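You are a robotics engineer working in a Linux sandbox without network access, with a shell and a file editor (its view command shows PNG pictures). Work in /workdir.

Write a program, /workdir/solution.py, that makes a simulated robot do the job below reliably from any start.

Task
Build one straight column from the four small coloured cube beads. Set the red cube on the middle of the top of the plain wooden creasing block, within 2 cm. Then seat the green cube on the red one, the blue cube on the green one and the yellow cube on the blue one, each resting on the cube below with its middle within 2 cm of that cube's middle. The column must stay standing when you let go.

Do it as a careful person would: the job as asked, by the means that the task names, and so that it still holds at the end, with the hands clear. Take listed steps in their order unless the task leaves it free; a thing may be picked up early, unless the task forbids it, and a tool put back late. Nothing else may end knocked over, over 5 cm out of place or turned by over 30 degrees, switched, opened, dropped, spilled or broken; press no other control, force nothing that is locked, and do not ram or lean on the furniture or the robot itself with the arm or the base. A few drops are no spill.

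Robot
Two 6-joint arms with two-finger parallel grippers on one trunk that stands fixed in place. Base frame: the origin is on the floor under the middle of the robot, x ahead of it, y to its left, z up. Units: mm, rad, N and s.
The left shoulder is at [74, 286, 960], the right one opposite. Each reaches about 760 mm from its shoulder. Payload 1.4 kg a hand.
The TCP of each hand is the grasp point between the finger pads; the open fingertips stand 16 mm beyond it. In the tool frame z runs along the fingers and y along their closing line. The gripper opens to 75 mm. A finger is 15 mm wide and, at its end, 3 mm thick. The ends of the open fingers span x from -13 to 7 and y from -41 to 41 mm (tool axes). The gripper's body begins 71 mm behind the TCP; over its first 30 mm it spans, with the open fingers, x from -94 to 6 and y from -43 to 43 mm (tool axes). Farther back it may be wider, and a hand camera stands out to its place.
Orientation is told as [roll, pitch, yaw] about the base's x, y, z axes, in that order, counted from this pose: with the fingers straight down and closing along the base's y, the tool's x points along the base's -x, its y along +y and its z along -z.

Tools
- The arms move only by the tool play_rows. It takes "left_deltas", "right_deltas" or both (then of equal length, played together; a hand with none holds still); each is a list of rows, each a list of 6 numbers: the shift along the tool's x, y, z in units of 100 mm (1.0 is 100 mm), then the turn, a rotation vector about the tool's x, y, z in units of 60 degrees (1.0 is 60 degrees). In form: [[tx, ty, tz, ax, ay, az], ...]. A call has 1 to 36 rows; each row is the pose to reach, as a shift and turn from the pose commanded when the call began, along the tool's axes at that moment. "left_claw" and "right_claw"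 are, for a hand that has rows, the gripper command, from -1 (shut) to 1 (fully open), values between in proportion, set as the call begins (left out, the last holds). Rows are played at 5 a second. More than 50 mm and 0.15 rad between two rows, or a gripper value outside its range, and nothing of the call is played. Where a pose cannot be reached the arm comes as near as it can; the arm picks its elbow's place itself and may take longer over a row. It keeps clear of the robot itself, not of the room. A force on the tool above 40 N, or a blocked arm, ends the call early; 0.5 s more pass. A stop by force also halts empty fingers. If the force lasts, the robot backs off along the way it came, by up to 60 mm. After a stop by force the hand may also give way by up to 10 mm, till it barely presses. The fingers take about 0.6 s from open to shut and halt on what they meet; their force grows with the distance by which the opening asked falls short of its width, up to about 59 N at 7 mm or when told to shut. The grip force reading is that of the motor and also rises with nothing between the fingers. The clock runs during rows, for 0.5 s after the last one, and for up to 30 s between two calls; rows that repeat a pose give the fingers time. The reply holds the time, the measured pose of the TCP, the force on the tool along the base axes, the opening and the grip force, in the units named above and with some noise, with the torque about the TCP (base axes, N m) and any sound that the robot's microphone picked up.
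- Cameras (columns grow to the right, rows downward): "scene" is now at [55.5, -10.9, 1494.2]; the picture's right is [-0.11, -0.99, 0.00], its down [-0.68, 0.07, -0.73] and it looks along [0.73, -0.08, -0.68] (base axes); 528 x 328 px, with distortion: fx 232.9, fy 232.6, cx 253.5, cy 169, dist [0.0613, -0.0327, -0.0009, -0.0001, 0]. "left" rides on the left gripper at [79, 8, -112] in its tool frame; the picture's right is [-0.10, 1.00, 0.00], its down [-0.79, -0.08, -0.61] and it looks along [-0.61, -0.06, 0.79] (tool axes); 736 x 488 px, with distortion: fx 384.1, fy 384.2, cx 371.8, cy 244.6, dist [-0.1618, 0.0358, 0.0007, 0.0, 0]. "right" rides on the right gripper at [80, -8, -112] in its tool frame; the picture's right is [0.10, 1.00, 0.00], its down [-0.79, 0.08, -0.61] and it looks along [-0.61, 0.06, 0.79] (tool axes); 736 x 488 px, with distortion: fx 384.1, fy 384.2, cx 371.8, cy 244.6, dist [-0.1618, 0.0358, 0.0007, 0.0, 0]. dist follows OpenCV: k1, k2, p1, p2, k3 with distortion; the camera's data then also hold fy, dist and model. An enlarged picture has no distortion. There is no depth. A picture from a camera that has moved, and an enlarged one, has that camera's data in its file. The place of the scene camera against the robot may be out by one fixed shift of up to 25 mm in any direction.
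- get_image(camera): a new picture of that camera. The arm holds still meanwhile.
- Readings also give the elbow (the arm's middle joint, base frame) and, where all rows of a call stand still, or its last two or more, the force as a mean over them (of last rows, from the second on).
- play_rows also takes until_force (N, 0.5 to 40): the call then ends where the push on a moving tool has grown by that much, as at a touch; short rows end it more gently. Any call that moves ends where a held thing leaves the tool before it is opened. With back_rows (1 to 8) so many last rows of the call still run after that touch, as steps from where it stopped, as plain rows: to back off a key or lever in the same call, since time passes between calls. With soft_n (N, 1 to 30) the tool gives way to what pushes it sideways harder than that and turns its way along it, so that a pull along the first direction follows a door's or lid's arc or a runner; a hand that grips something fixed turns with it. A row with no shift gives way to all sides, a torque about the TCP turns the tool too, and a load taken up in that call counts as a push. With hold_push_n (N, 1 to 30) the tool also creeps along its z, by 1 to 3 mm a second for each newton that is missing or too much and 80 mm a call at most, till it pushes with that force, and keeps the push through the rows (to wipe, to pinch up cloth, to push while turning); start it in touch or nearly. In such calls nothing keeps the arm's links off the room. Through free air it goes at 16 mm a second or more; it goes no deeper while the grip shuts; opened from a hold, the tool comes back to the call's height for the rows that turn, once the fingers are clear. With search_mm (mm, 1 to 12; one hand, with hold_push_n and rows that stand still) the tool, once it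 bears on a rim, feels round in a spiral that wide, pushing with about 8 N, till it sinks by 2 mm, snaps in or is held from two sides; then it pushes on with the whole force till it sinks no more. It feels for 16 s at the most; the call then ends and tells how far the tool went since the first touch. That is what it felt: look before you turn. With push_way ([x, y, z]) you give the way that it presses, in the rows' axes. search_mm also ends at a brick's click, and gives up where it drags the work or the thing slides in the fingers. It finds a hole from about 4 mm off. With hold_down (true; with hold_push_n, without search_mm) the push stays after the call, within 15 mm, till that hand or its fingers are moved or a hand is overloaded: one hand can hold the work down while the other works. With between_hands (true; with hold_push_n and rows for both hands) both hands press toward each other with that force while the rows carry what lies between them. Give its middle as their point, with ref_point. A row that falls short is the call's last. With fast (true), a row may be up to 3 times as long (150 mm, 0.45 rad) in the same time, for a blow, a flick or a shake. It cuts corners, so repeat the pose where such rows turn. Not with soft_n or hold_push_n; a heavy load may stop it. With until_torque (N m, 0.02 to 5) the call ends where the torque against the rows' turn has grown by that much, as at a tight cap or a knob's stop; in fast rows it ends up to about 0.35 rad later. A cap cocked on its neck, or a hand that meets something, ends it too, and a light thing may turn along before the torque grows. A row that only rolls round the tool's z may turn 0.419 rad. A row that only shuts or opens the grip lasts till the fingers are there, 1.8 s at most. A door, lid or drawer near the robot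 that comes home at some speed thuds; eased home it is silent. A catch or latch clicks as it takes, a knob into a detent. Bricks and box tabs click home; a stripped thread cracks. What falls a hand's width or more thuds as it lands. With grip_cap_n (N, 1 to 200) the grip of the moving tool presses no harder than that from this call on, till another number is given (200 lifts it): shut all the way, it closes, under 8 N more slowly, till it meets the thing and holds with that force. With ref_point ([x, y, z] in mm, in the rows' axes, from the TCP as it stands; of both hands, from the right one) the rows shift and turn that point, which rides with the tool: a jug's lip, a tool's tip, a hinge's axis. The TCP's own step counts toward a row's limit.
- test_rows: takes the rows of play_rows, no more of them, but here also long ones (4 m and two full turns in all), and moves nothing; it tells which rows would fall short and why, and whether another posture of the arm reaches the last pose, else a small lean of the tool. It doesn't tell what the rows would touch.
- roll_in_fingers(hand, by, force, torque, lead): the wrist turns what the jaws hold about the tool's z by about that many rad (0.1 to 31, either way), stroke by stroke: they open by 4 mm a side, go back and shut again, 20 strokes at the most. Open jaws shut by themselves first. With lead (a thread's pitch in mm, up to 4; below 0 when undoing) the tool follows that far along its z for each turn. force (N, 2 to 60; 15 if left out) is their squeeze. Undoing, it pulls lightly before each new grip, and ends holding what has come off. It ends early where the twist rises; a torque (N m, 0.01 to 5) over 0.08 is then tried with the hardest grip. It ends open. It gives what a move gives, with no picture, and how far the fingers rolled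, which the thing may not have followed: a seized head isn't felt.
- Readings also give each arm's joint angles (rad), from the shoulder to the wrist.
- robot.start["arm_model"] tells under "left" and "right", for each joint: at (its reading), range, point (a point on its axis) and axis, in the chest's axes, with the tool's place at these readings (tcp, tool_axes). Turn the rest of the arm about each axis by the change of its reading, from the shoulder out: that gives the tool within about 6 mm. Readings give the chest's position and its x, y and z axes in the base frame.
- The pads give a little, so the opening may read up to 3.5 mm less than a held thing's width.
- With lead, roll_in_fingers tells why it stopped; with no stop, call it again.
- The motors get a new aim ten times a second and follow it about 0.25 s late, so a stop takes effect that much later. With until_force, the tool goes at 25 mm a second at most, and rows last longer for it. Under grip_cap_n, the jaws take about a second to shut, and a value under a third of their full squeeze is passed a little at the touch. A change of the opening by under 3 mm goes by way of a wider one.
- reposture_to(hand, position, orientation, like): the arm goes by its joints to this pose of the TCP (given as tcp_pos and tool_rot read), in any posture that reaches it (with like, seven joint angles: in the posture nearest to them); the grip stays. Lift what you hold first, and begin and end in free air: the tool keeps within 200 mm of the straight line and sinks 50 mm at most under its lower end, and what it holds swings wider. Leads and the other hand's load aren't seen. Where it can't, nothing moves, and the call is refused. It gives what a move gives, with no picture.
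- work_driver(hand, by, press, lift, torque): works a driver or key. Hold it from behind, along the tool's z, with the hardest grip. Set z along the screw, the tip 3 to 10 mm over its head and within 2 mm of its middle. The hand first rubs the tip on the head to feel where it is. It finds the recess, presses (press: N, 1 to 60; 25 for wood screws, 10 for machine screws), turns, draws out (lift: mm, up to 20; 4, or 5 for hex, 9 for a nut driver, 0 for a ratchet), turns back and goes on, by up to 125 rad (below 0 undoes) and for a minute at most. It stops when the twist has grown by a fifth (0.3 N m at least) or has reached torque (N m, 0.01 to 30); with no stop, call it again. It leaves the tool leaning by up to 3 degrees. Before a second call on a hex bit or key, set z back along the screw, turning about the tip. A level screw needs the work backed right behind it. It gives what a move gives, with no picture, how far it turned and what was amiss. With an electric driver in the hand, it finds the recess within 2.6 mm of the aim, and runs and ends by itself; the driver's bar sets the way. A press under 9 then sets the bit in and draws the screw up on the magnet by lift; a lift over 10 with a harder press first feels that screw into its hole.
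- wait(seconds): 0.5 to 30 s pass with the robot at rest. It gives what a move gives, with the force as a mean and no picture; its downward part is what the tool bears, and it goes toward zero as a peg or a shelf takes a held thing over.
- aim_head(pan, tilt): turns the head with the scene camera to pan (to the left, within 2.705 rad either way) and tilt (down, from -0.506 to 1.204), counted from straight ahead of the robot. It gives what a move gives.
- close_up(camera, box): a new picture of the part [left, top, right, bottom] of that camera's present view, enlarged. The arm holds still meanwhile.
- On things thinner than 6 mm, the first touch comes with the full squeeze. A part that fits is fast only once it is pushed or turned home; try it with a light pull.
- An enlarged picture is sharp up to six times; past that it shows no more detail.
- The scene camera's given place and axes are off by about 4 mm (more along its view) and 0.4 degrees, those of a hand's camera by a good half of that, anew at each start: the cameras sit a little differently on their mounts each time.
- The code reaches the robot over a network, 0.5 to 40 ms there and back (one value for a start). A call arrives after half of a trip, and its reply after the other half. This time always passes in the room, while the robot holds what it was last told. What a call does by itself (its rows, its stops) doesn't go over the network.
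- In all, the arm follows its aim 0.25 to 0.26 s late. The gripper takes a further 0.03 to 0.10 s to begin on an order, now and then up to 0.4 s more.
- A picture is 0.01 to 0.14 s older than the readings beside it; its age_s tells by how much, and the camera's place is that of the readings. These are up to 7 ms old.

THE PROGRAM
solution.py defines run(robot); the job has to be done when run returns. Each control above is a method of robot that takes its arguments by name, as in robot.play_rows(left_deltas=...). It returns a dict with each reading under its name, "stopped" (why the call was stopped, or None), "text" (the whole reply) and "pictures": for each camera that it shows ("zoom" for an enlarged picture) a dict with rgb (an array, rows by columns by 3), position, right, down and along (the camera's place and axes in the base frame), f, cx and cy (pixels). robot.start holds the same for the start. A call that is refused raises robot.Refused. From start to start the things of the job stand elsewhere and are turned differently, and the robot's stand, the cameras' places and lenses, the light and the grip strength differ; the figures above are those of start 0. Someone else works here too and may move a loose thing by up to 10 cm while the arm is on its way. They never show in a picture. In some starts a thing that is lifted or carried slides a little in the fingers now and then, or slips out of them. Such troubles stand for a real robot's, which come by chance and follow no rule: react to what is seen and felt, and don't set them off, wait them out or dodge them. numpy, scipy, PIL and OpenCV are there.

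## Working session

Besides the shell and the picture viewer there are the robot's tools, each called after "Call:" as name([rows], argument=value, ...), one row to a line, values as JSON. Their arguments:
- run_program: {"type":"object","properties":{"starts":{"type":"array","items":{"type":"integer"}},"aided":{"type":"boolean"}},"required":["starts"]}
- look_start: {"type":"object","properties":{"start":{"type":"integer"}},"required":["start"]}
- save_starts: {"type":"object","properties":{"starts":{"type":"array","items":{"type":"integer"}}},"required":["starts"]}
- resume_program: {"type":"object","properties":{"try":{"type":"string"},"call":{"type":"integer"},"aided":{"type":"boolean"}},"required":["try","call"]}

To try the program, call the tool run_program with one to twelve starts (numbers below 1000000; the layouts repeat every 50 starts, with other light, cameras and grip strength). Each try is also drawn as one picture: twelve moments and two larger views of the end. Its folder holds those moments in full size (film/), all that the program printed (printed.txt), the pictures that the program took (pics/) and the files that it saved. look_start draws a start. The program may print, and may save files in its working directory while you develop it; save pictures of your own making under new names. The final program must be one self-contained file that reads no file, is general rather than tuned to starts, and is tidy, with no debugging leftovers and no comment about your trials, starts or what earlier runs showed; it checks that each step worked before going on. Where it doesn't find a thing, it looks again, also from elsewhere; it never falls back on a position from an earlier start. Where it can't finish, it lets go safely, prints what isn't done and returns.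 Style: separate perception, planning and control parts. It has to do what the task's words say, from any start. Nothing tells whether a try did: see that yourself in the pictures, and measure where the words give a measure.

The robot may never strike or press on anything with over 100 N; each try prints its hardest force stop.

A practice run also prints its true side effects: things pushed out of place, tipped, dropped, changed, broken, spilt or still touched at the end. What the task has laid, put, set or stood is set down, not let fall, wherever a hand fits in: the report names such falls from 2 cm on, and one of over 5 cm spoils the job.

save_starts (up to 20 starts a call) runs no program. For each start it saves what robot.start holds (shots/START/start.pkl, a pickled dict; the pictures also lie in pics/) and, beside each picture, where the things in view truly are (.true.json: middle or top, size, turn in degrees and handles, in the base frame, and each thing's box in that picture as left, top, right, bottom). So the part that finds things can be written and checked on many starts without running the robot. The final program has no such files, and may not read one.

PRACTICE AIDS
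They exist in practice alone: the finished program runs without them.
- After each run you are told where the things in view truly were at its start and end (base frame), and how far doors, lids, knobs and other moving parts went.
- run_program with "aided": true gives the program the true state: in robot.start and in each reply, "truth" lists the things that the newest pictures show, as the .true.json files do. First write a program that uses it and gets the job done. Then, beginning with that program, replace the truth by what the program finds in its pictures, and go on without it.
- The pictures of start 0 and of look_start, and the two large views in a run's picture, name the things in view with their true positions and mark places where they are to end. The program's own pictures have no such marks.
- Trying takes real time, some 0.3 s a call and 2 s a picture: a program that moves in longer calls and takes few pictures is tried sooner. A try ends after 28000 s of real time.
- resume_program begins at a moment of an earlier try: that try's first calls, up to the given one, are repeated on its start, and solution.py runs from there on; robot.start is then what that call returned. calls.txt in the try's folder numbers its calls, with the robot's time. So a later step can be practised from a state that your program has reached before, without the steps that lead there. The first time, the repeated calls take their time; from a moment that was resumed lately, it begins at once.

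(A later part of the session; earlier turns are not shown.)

View /workdir/dev/scenes0.png

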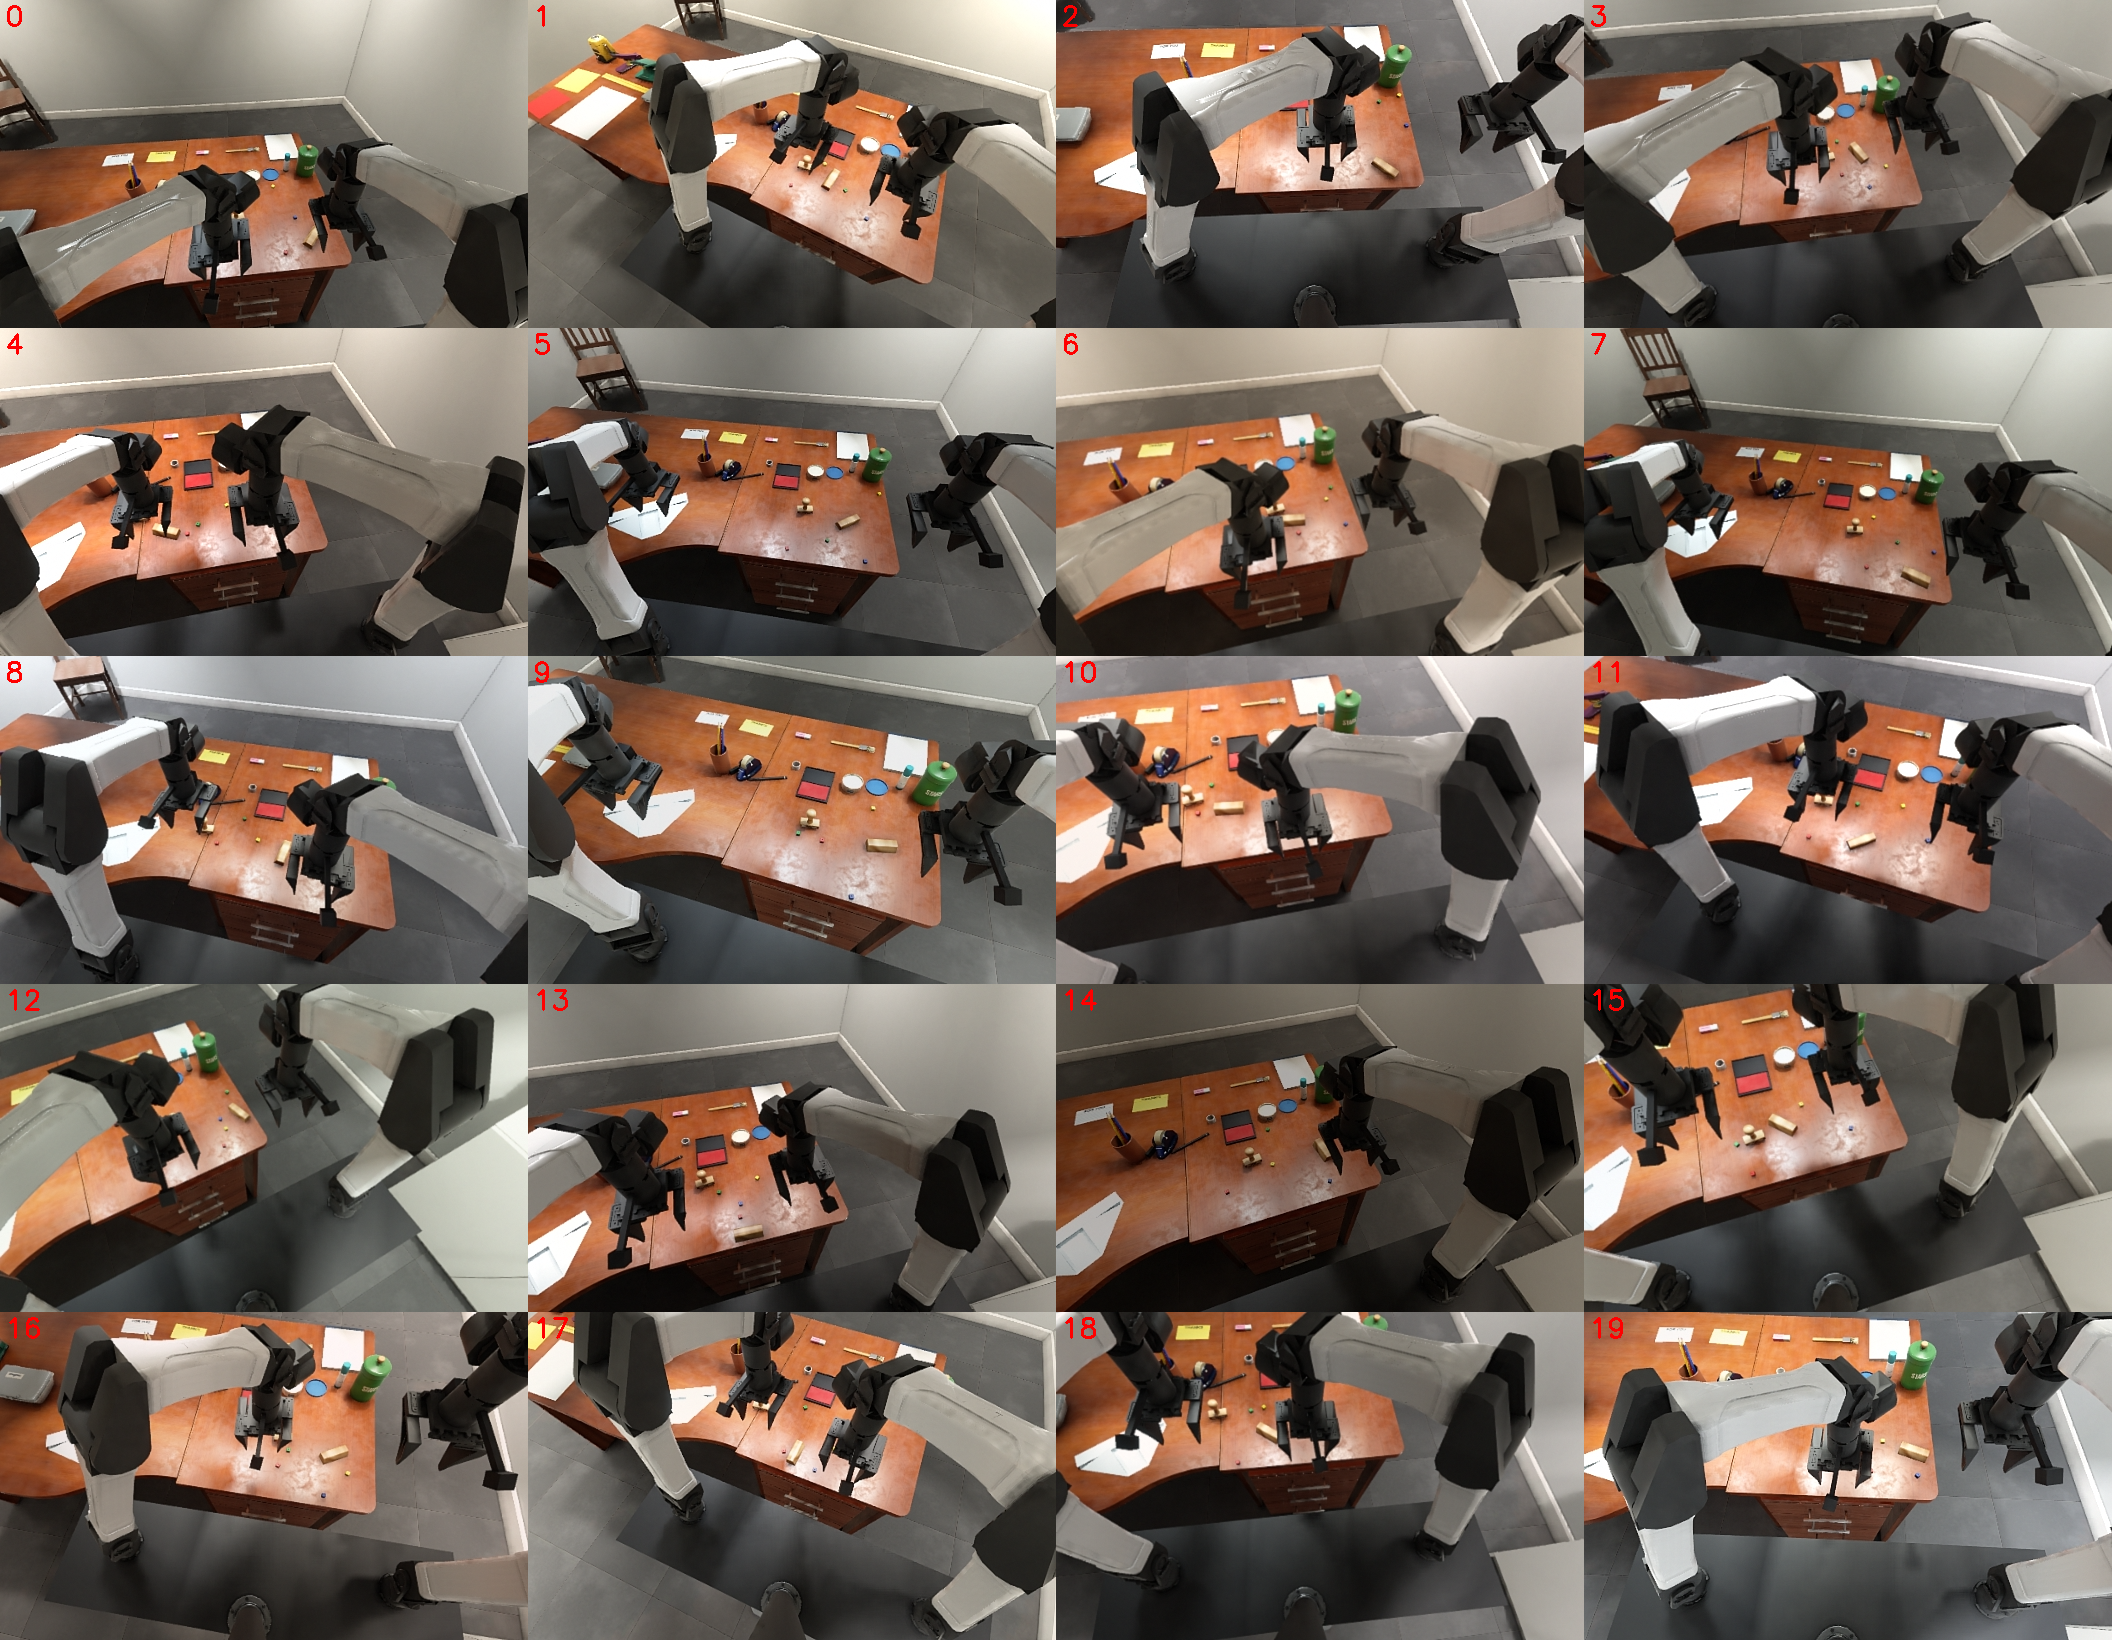

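View /workdir/dev/scenes20.png

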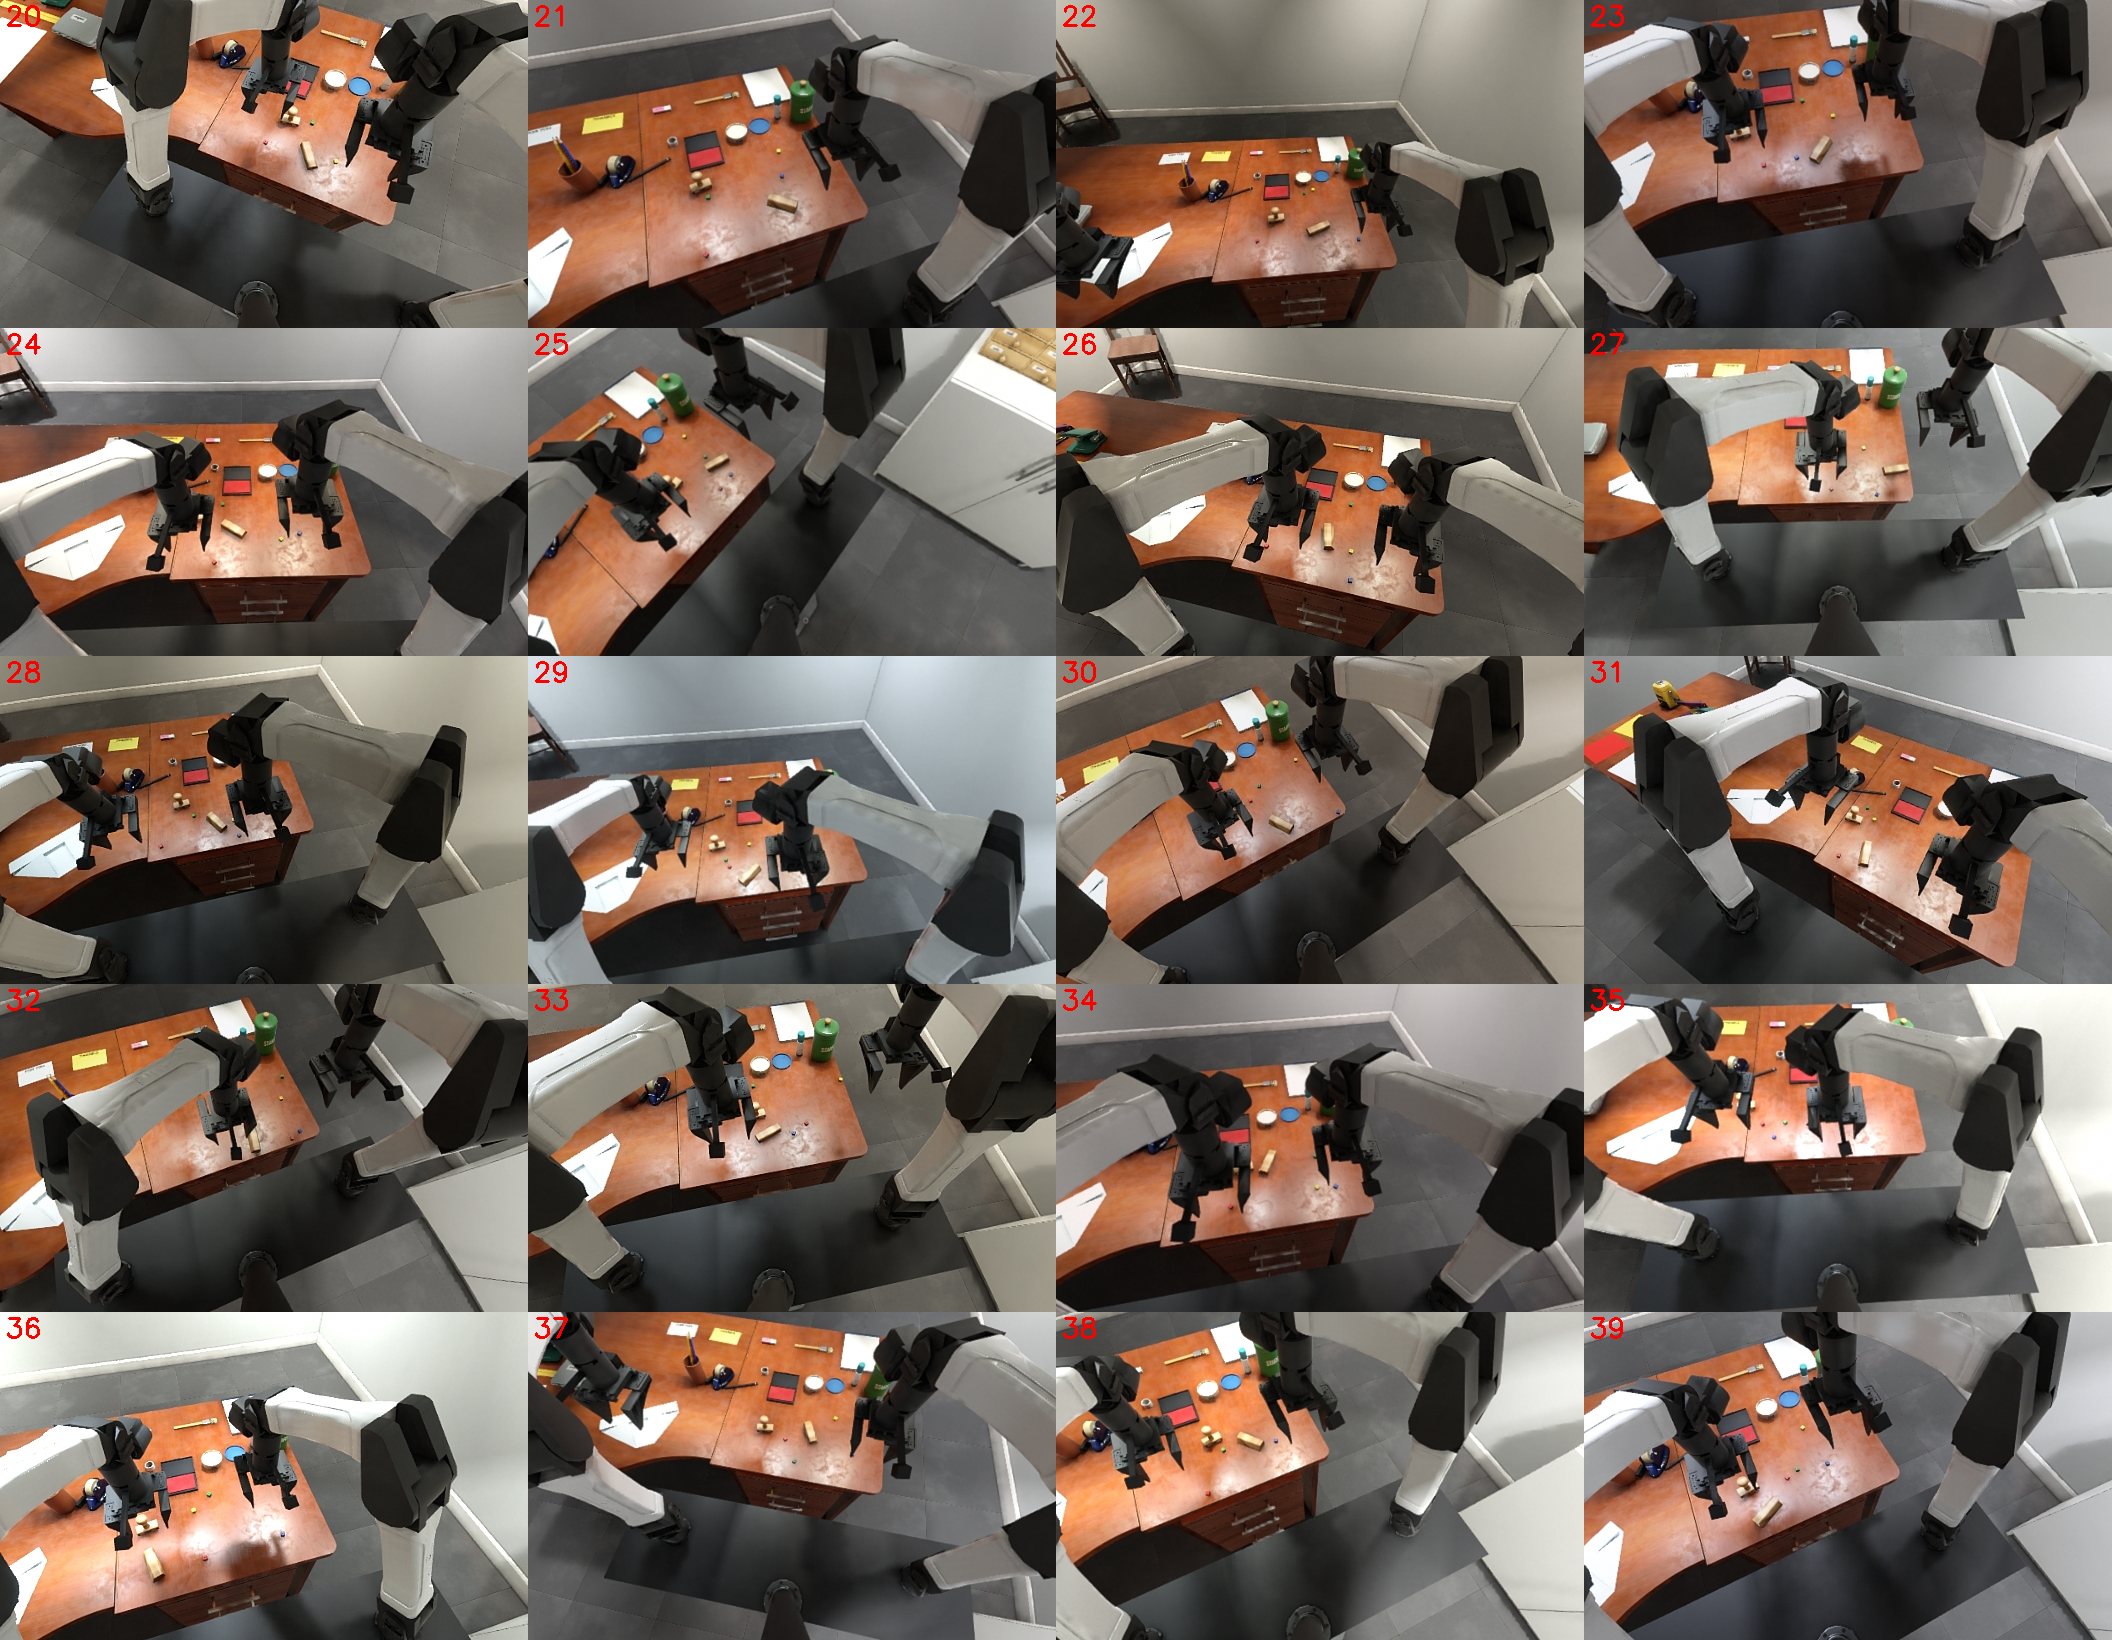

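```bash
cd /workdir; python3 -c "
import pickle,json,numpy as np,cv2
tiles=[];blocks=[]
for i in range(40):
    s=pickle.load(open(f'shots/{i}/start.pkl','rb'))
    for c in ['left','right']:
        im=s['pictures'][c]['rgb']
        for t in json.load(open(f'shots/{i}/pics/000_{c}.true.json'))['things']:
            if 'box' not in t: continue
            b=t['box'];cx=(b[0]+b[2])//2;cy=(b[1]+b[3])//2
            if t['name']=='bead' and b[2]-b[0]>14:
                p=cv2.getRectSubPix(im,(40,40),(cx,cy)); tiles.append(cv2.resize(p,(160,160),interpolation=cv2.INTER_CUBIC))
            if t['name']=='creasing block':
                p=cv2.getRectSubPix(im,(160,160),(cx,cy)); blocks.append(cv2.resize(p,(320,320),interpolation=cv2.INTER_CUBIC))
print(len(tiles),len(blocks))
tiles=tiles[:60];blocks=blocks[:20]
cv2.imwrite('dev/beads.png',np.vstack([np.hstack(tiles[r*10:r*10+10]) for r in range(len(tiles)//10)])[:,:,::-1])
cv2.imwrite('dev/blocks.png',np.vstack([np.hstack(blocks[r*5:r*5+5]) for r in range(len(blocks)//5)])[:,:,::-1])
"
```

```text
143 76
```

View /workdir/dev/beads.png

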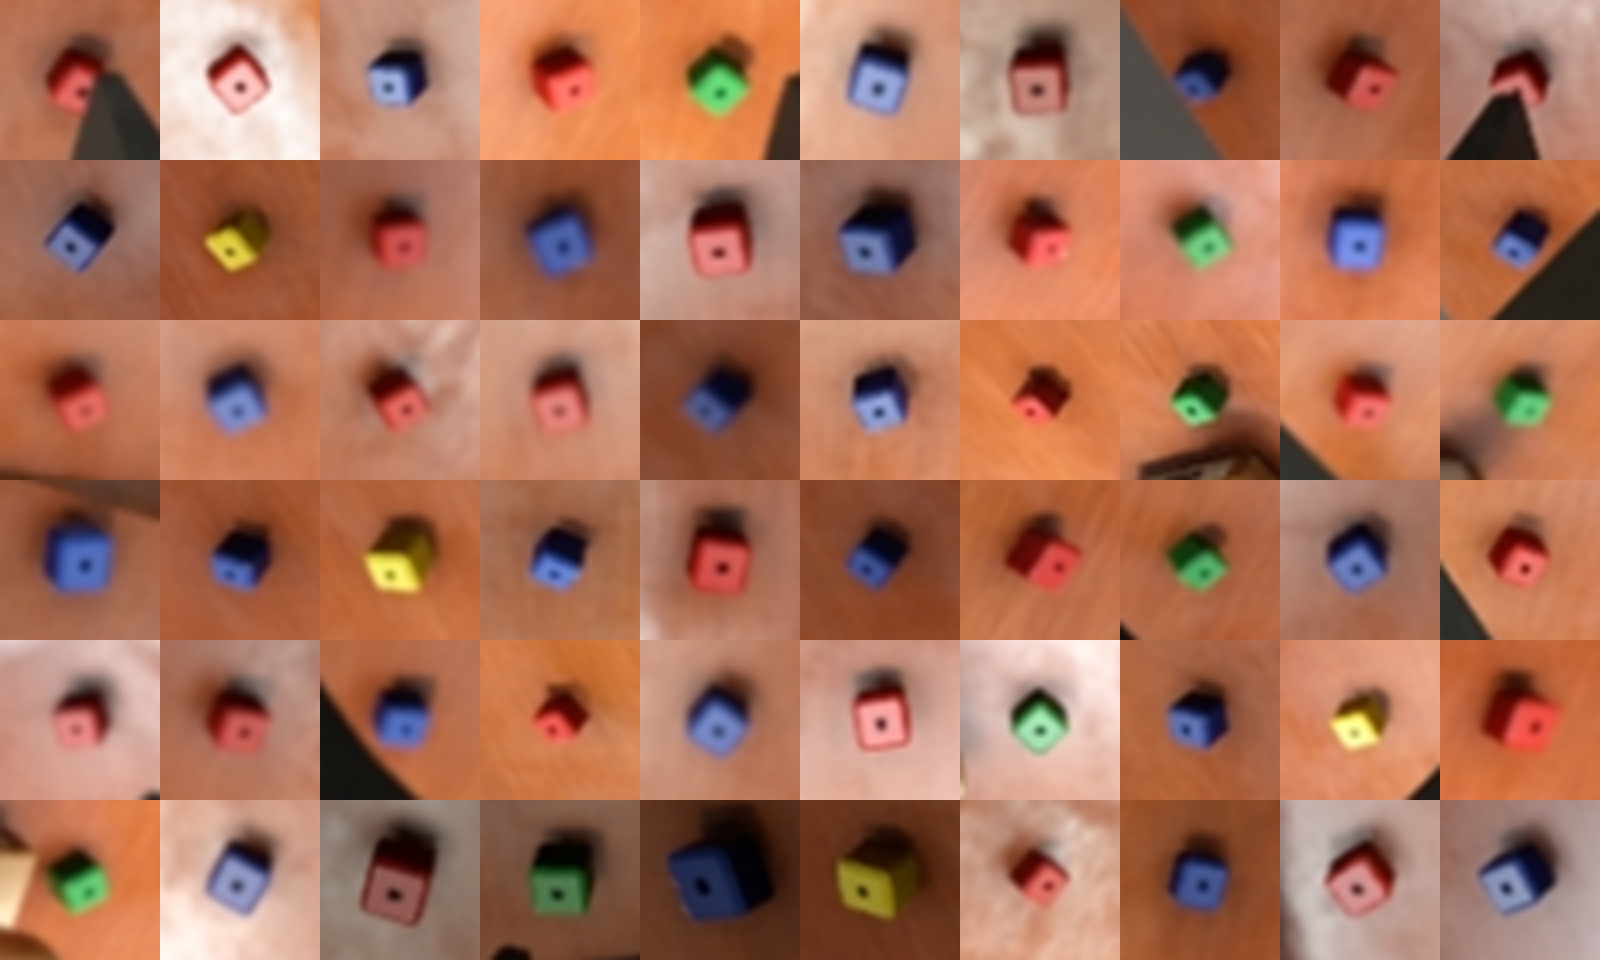

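View /workdir/dev/blocks.png

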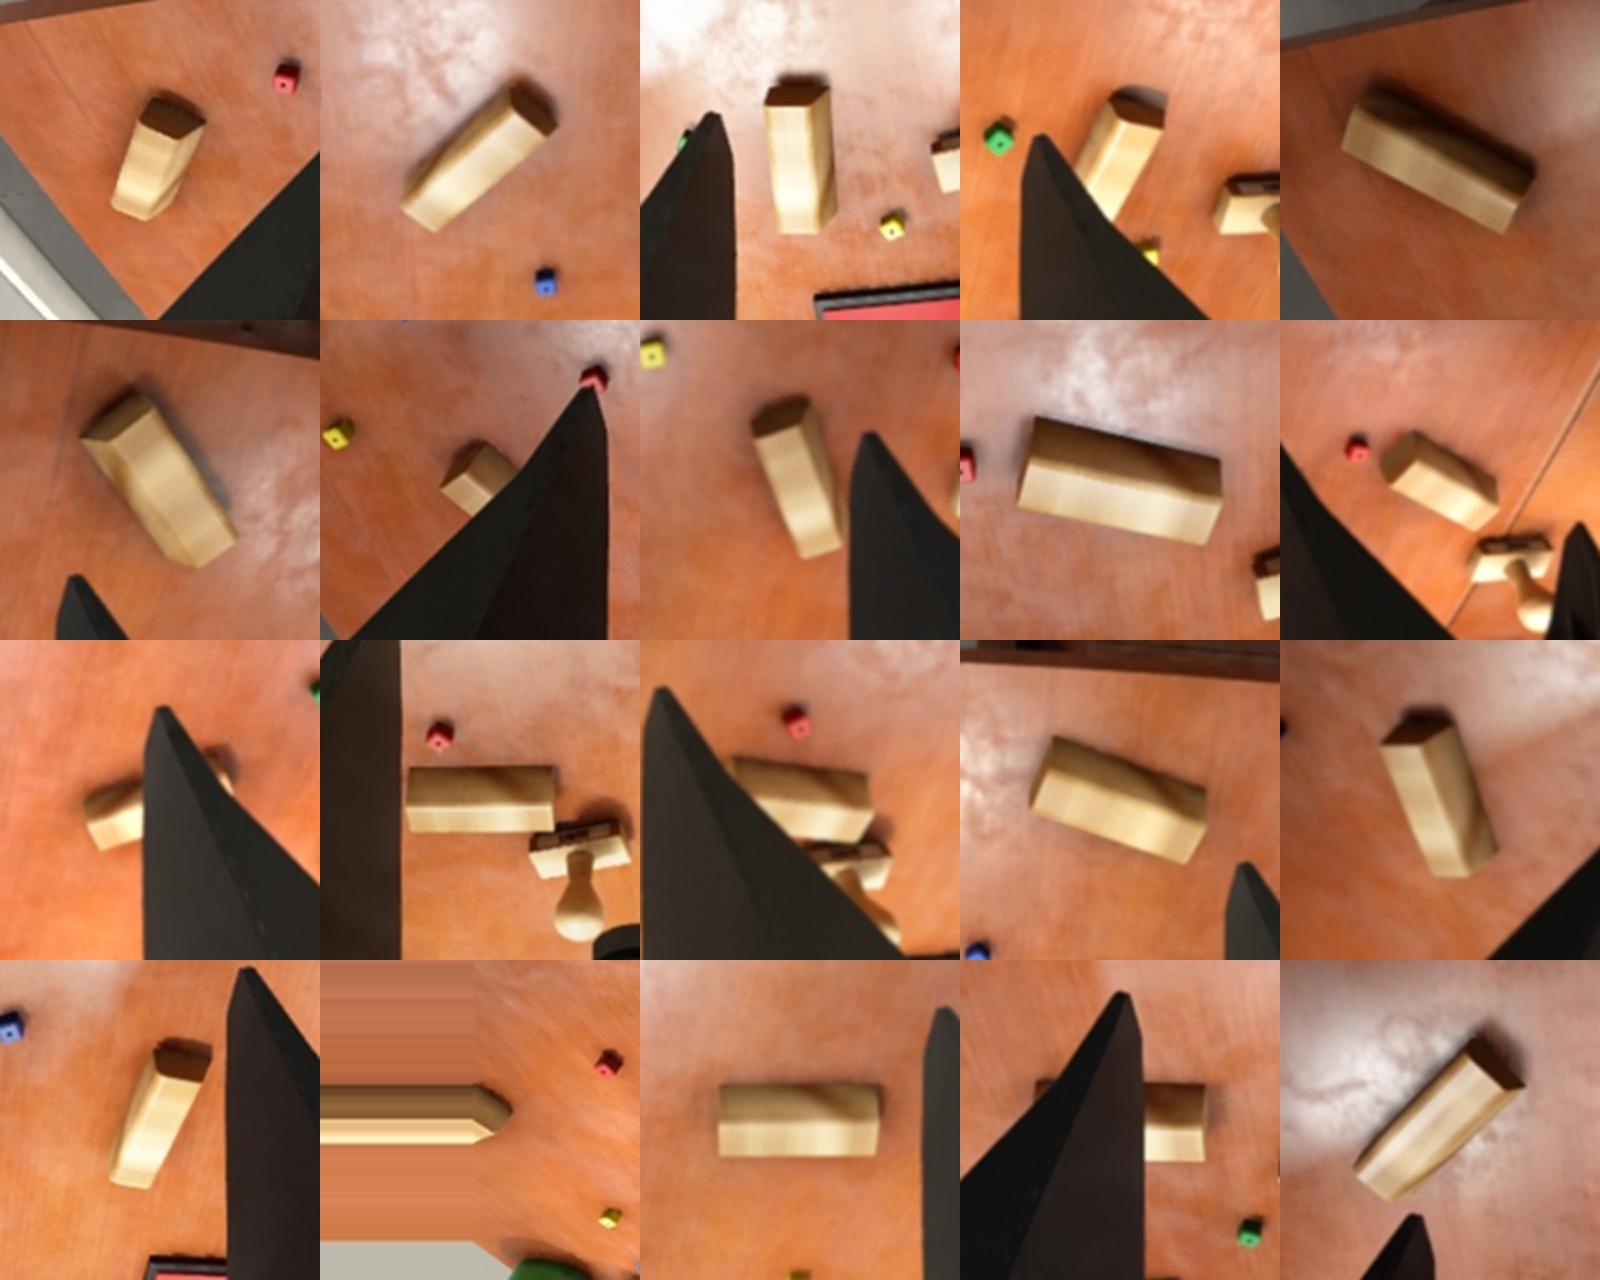

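```bash
cd /workdir; cat > dev/base.py <<'EOF'
import numpy as np, cv2, pickle
from scipy.spatial.transform import Rotation as Rot
R0=np.diag([-1.,1.,-1.])
def rot_of(rpy): return Rot.from_euler('xyz',rpy).as_matrix()@R0
def rpy_of(R): return Rot.from_matrix(R@R0).as_euler('xyz')
def tool_rot(yaw,pitch): return Rot.from_euler('z',yaw).as_matrix()@Rot.from_euler('y',-pitch).as_matrix()@R0
LOG=[]
class Arm:
    def __init__(s,robot,side):
        s.robot=robot;s.side=side;s.last=robot.start
        s.p=np.array(robot.start[side+'_tcp_pos']);s.R=rot_of(robot.start[side+'_tool_rot'])
    def rows(s,p,R,step=25.,ang=0.1,hold=0):
        d=s.R.T@(np.array(p)-s.p);w=Rot.from_matrix(s.R.T@R).as_rotvec()
        n=int(max(1,np.ceil(np.linalg.norm(d)/step),np.ceil(np.linalg.norm(w)/ang)))
        n=min(n,36-hold)
        rows=[list(d*k/n/100)+list(w*k/n/(np.pi/3)) for k in range(1,n+1)]
        return [[float(x) for x in r] for r in rows+[rows[-1]]*hold]
    def play(s,rows,claw=None,**kw):
        a={s.side+'_deltas':rows}
        if claw is not None:a[s.side+'_claw']=claw
        r=s.robot.play_rows(**a,**kw)
        l=np.array(rows[-1]);s.p=s.p+s.R@l[:3]*100;s.R=s.R@Rot.from_rotvec(l[3:]*np.pi/3).as_matrix();s.last=r
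        return r
    def go(s,p,R=None,claw=None,step=25.,hold=0,tag='',**kw):
        if R is None:R=s.R
        r=s.play(s.rows(p,R,step,hold=hold),claw,**kw)
        s.show(tag)
        return r
    def show(s,tag=''):
        r=s.last
        e=np.array(r[s.side+'_tcp_pos'])-s.p;ew=Rot.from_matrix(rot_of(r[s.side+'_tool_rot'])@s.R.T).as_rotvec()
        print(f"{tag} t={r['time_s']} {s.side} cmd {np.round(s.p,1)} err {np.round(e,1)} rot {np.round(np.degrees(ew),1)} F {r[s.side+'_contact_force']} gap {r[s.side+'_finger_gap']} q {r[s.side+'_joint angles']} stop {r['stopped']} pics {list(r.get('pictures',{}))}")
def keep(name,r):
    LOG.append((name,r));return r
def dump():
    pickle.dump(LOG,open('log.pkl','wb'))
EOF
cat > dev/e1.py <<'EOF'
def run(robot):
    L=Arm(robot,'left');R=Arm(robot,'right')
    r=L.go([330,330,980],tool_rot(0,0));print(r['text'])
    r=R.go([300,-430,980],tool_rot(0,0))
    r=robot.aim_head(pan=-0.1,tilt=1.0);print(r['text'],list(r['pictures']))
    keep('scene',robot.get_image(camera='scene'))
    r=keep('z',robot.close_up(camera='scene',box=[200,80,376,190]));print(r['text'],{k:(v if k!='rgb' else v.shape) for k,v in r['pictures']['zoom'].items()})
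    r=keep('z',robot.close_up(camera='scene',box=[260,120,348,175]));print(r['text'],{k:(v if k!='rgb' else v.shape) for k,v in r['pictures']['zoom'].items()})
    r=keep('z',robot.close_up(camera='scene',box=[260,120,340,200]));print(r['text'],{k:(v if k!='rgb' else v.shape) for k,v in r['pictures']['zoom'].items()})
    R.go([416,-156,850],tool_rot(0.3,0.2),claw=-0.2)
    keep('r',robot.get_image(camera='right'))
    R.go([416,-156,800])
    for i in range(3):
        R.last=robot.wait(seconds=1.0);R.show('wait')
    keep('r',robot.get_image(camera='right'))
    r=keep('z',robot.close_up(camera='right',box=[280,110,464,232]));print(r['text'],{k:(v if k!='rgb' else v.shape) for k,v in r['pictures']['zoom'].items()})
    for ax in range(3):
        for d in [1.5]*6+[-1.5]*8:
            p=R.p.copy();p[ax]+=d
            R.go(p,tag=f'ax{ax}')
    dump()
EOF
cat dev/base.py dev/e1.py > solution.py
```

```text
(no output)
```

Call:
run_program(starts=[0], aided=true)

```text
start 0: the program ran to its end; ended at 47 s after 57 calls; force stops 0; side effects: none; picture: runs/003_start0/film.png
truly, at the start (base frame, mm): bead middle [416.0, -156.0, 746.0], turned -24.0 degrees; creasing block middle [464.0, -261.0, 752.0], turned 138.0 degrees; bead middle [673.0, -86.0, 746.0], turned -69.0 degrees; bead middle [550.0, -220.0, 746.0], turned 102.0 degrees; bead middle [715.0, -163.0, 746.0], turned -126.0 degrees; rubber stamp middle [570.0, 1.0, 777.0], turned -82.0 degrees
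truly, at the end (base frame, mm): bead middle [416.0, -156.0, 746.0], turned -24.0 degrees; creasing block middle [464.0, -261.0, 752.0], turned 138.0 degrees; bead middle [673.0, -86.0, 746.0], turned -69.0 degrees; bead middle [550.0, -220.0, 746.0], turned 102.0 degrees; rubber stamp middle [570.0, 1.0, 777.0], turned -82.0 degrees; top desk pedestal drawer middle [528.0, -50.0, 522.0], slid to 0.0 (shut 0.0, open 325.0); folded note middle [471.0, 530.0, 744.0]; ink pad middle [704.0, 40.0, 746.0], turned -90.0 degrees; paste tub middle [770.0, -80.0, 755.0], turned -90.0 degrees; paste tub lid middle [792.0, -165.0, 743.0], turned -90.0 degrees; glue stick middle [815.0, -240.0, 785.0], turned -80.0 degrees; glue stick cap middle [815.0, -240.0, 822.0], turned -80.0 degrees; sticker tin middle [795.0, -322.0, 800.0], turned -80.0 degrees; sticker tin lid middle [795.0, -322.0, 868.0], turned -80.0 degrees; ink pad lid middle [779.0, 40.0, 743.0], turned to 178.0 degrees (shut 0.0, open 178.0); colored pencil middle [729.0, 373.0, 827.0], turned -91.0 degrees
truly, parts that move: top desk pedestal drawer slides from 0 (shut) to 325 (open) mm: 0 at the start, 0 to 0 on the way, 0 at the end; ink pad lid turns from 0 (shut) to 178 (open) degrees: 178 at the start, 178 to 178 on the way, 178 at the end
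ics []
ax2 t=37.1 right cmd [ 413.  -159.   801.5] err [-1.   1.5 -3.4] rot [-0.   0.7 -0. ] F [4.2, 2.0, -1.1] gap 30.8 q [0.38, 0.586, 0.0, 1.799, 0.565, 1.583, 0.08] stop None pics []
ax2 t=37.9 right cmd [ 413. -159.  803.] err [-0.8  1.6 -4.1] rot [-0.   0.6 -0. ] F [2.6, 1.5, -1.9] gap 30.8 q [0.38, 0.585, 0.0, 1.799, 0.567, 1.583, 0.08] stop None pics []
ax2 t=38.6 right cmd [ 413.  -159.   804.5] err [-2.2  1.1 -5.6] rot [-0.1  0.9 -0.1] F [1.0, 0.4, -2.1] gap 30.8 q [0.38, 0.585, 0.0, 1.799, 0.572, 1.583, 0.08] stop None pics []
ax2 t=39.3 right cmd [ 413. -159.  806.] err [-2.2  0.7 -5.2] rot [-0.1  0.9 -0.1] F [2.2, 2.4, -2.8] gap 30.8 q [0.38, 0.579, 0.0, 1.799, 0.578, 1.583, 0.08] stop None pics []
ax2 t=40.1 right cmd [ 413.  -159.   807.5] err [-3.1  0.3 -6.4] rot [-0.2  1.  -0.1] F [-0.4, 0.6, -3.4] gap 30.8 q [0.38, 0.579, 0.0, 1.799, 0.583, 1.583, 0.08] stop None pics []
ax2 t=40.8 right cmd [ 413. -159.  809.] err [-3.8  0.4 -6.3] rot [-0.2  1.1 -0.1] F [-0.4, 0.0, -3.0] gap 30.8 q [0.38, 0.574, 0.0, 1.799, 0.588, 1.583, 0.08] stop None pics []
ax2 t=41.5 right cmd [ 413.  -159.   807.5] err [-3.8  0.3 -4.9] rot [-0.2  1.1 -0.1] F [-0.8, -0.5, -1.1] gap 30.8 q [0.38, 0.574, 0.0, 1.799, 0.588, 1.583, 0.08] stop None pics []
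ax2 t=42.3 right cmd [ 413. -159.  806.] err [-2.9  0.2 -3.7] rot [-0.2  1.  -0.1] F [1.4, 0.6, -0.3] gap 30.8 q [0.38, 0.576, 0.0, 1.799, 0.585, 1.583, 0.08] stop None pics []
ax2 t=43.0 right cmd [ 413.  -159.   804.5] err [-2.   0.9 -2. ] rot [-0.   0.7 -0.1] F [-1.6, 0.2, -0.6] gap 30.8 q [0.38, 0.576, 0.0, 1.799, 0.579, 1.583, 0.08] stop None pics []
ax2 t=43.8 right cmd [ 413. -159.  803.] err [-1.5  1.1 -0.5] rot [-0.   0.6 -0.1] F [-0.1, 0.2, -0.6] gap 30.8 q [0.38, 0.576, 0.0, 1.799, 0.578, 1.583, 0.08] stop None pics []
ax2 t=44.5 right cmd [ 413.  -159.   801.5] err [-0.4  1.5  0.7] rot [ 0.1  0.3 -0.1] F [2.5, 1.4, 0.3] gap 30.8 q [0.38, 0.576, 0.0, 1.799, 0.572, 1.583, 0.08] stop None pics []
ax2 t=45.2 right cmd [ 413. -159.  800.] err [1.  2.1 2.1] rot [ 0.2 -0.  -0. ] F [0.5, 0.3, 0.3] gap 30.8 q [0.38, 0.576, 0.0, 1.799, 0.565, 1.583, 0.08] stop None pics []
ax2 t=46.0 right cmd [ 413.  -159.   798.5] err [1.6 2.2 3.5] rot [ 0.2 -0.1 -0. ] F [0.0, 1.1, 1.7] gap 30.8 q [0.38, 0.576, 0.0, 1.799, 0.562, 1.583, 0.08] stop None pics []
ax2 t=46.7 right cmd [ 413. -159.  797.] err [2.5 2.3 4.6] rot [ 0.3 -0.3 -0. ] F [1.1, 0.7, 1.7] gap 30.8 q [0.379, 0.578, 0.0, 1.801, 0.557, 1.583, 0.08] stop None pics []
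```

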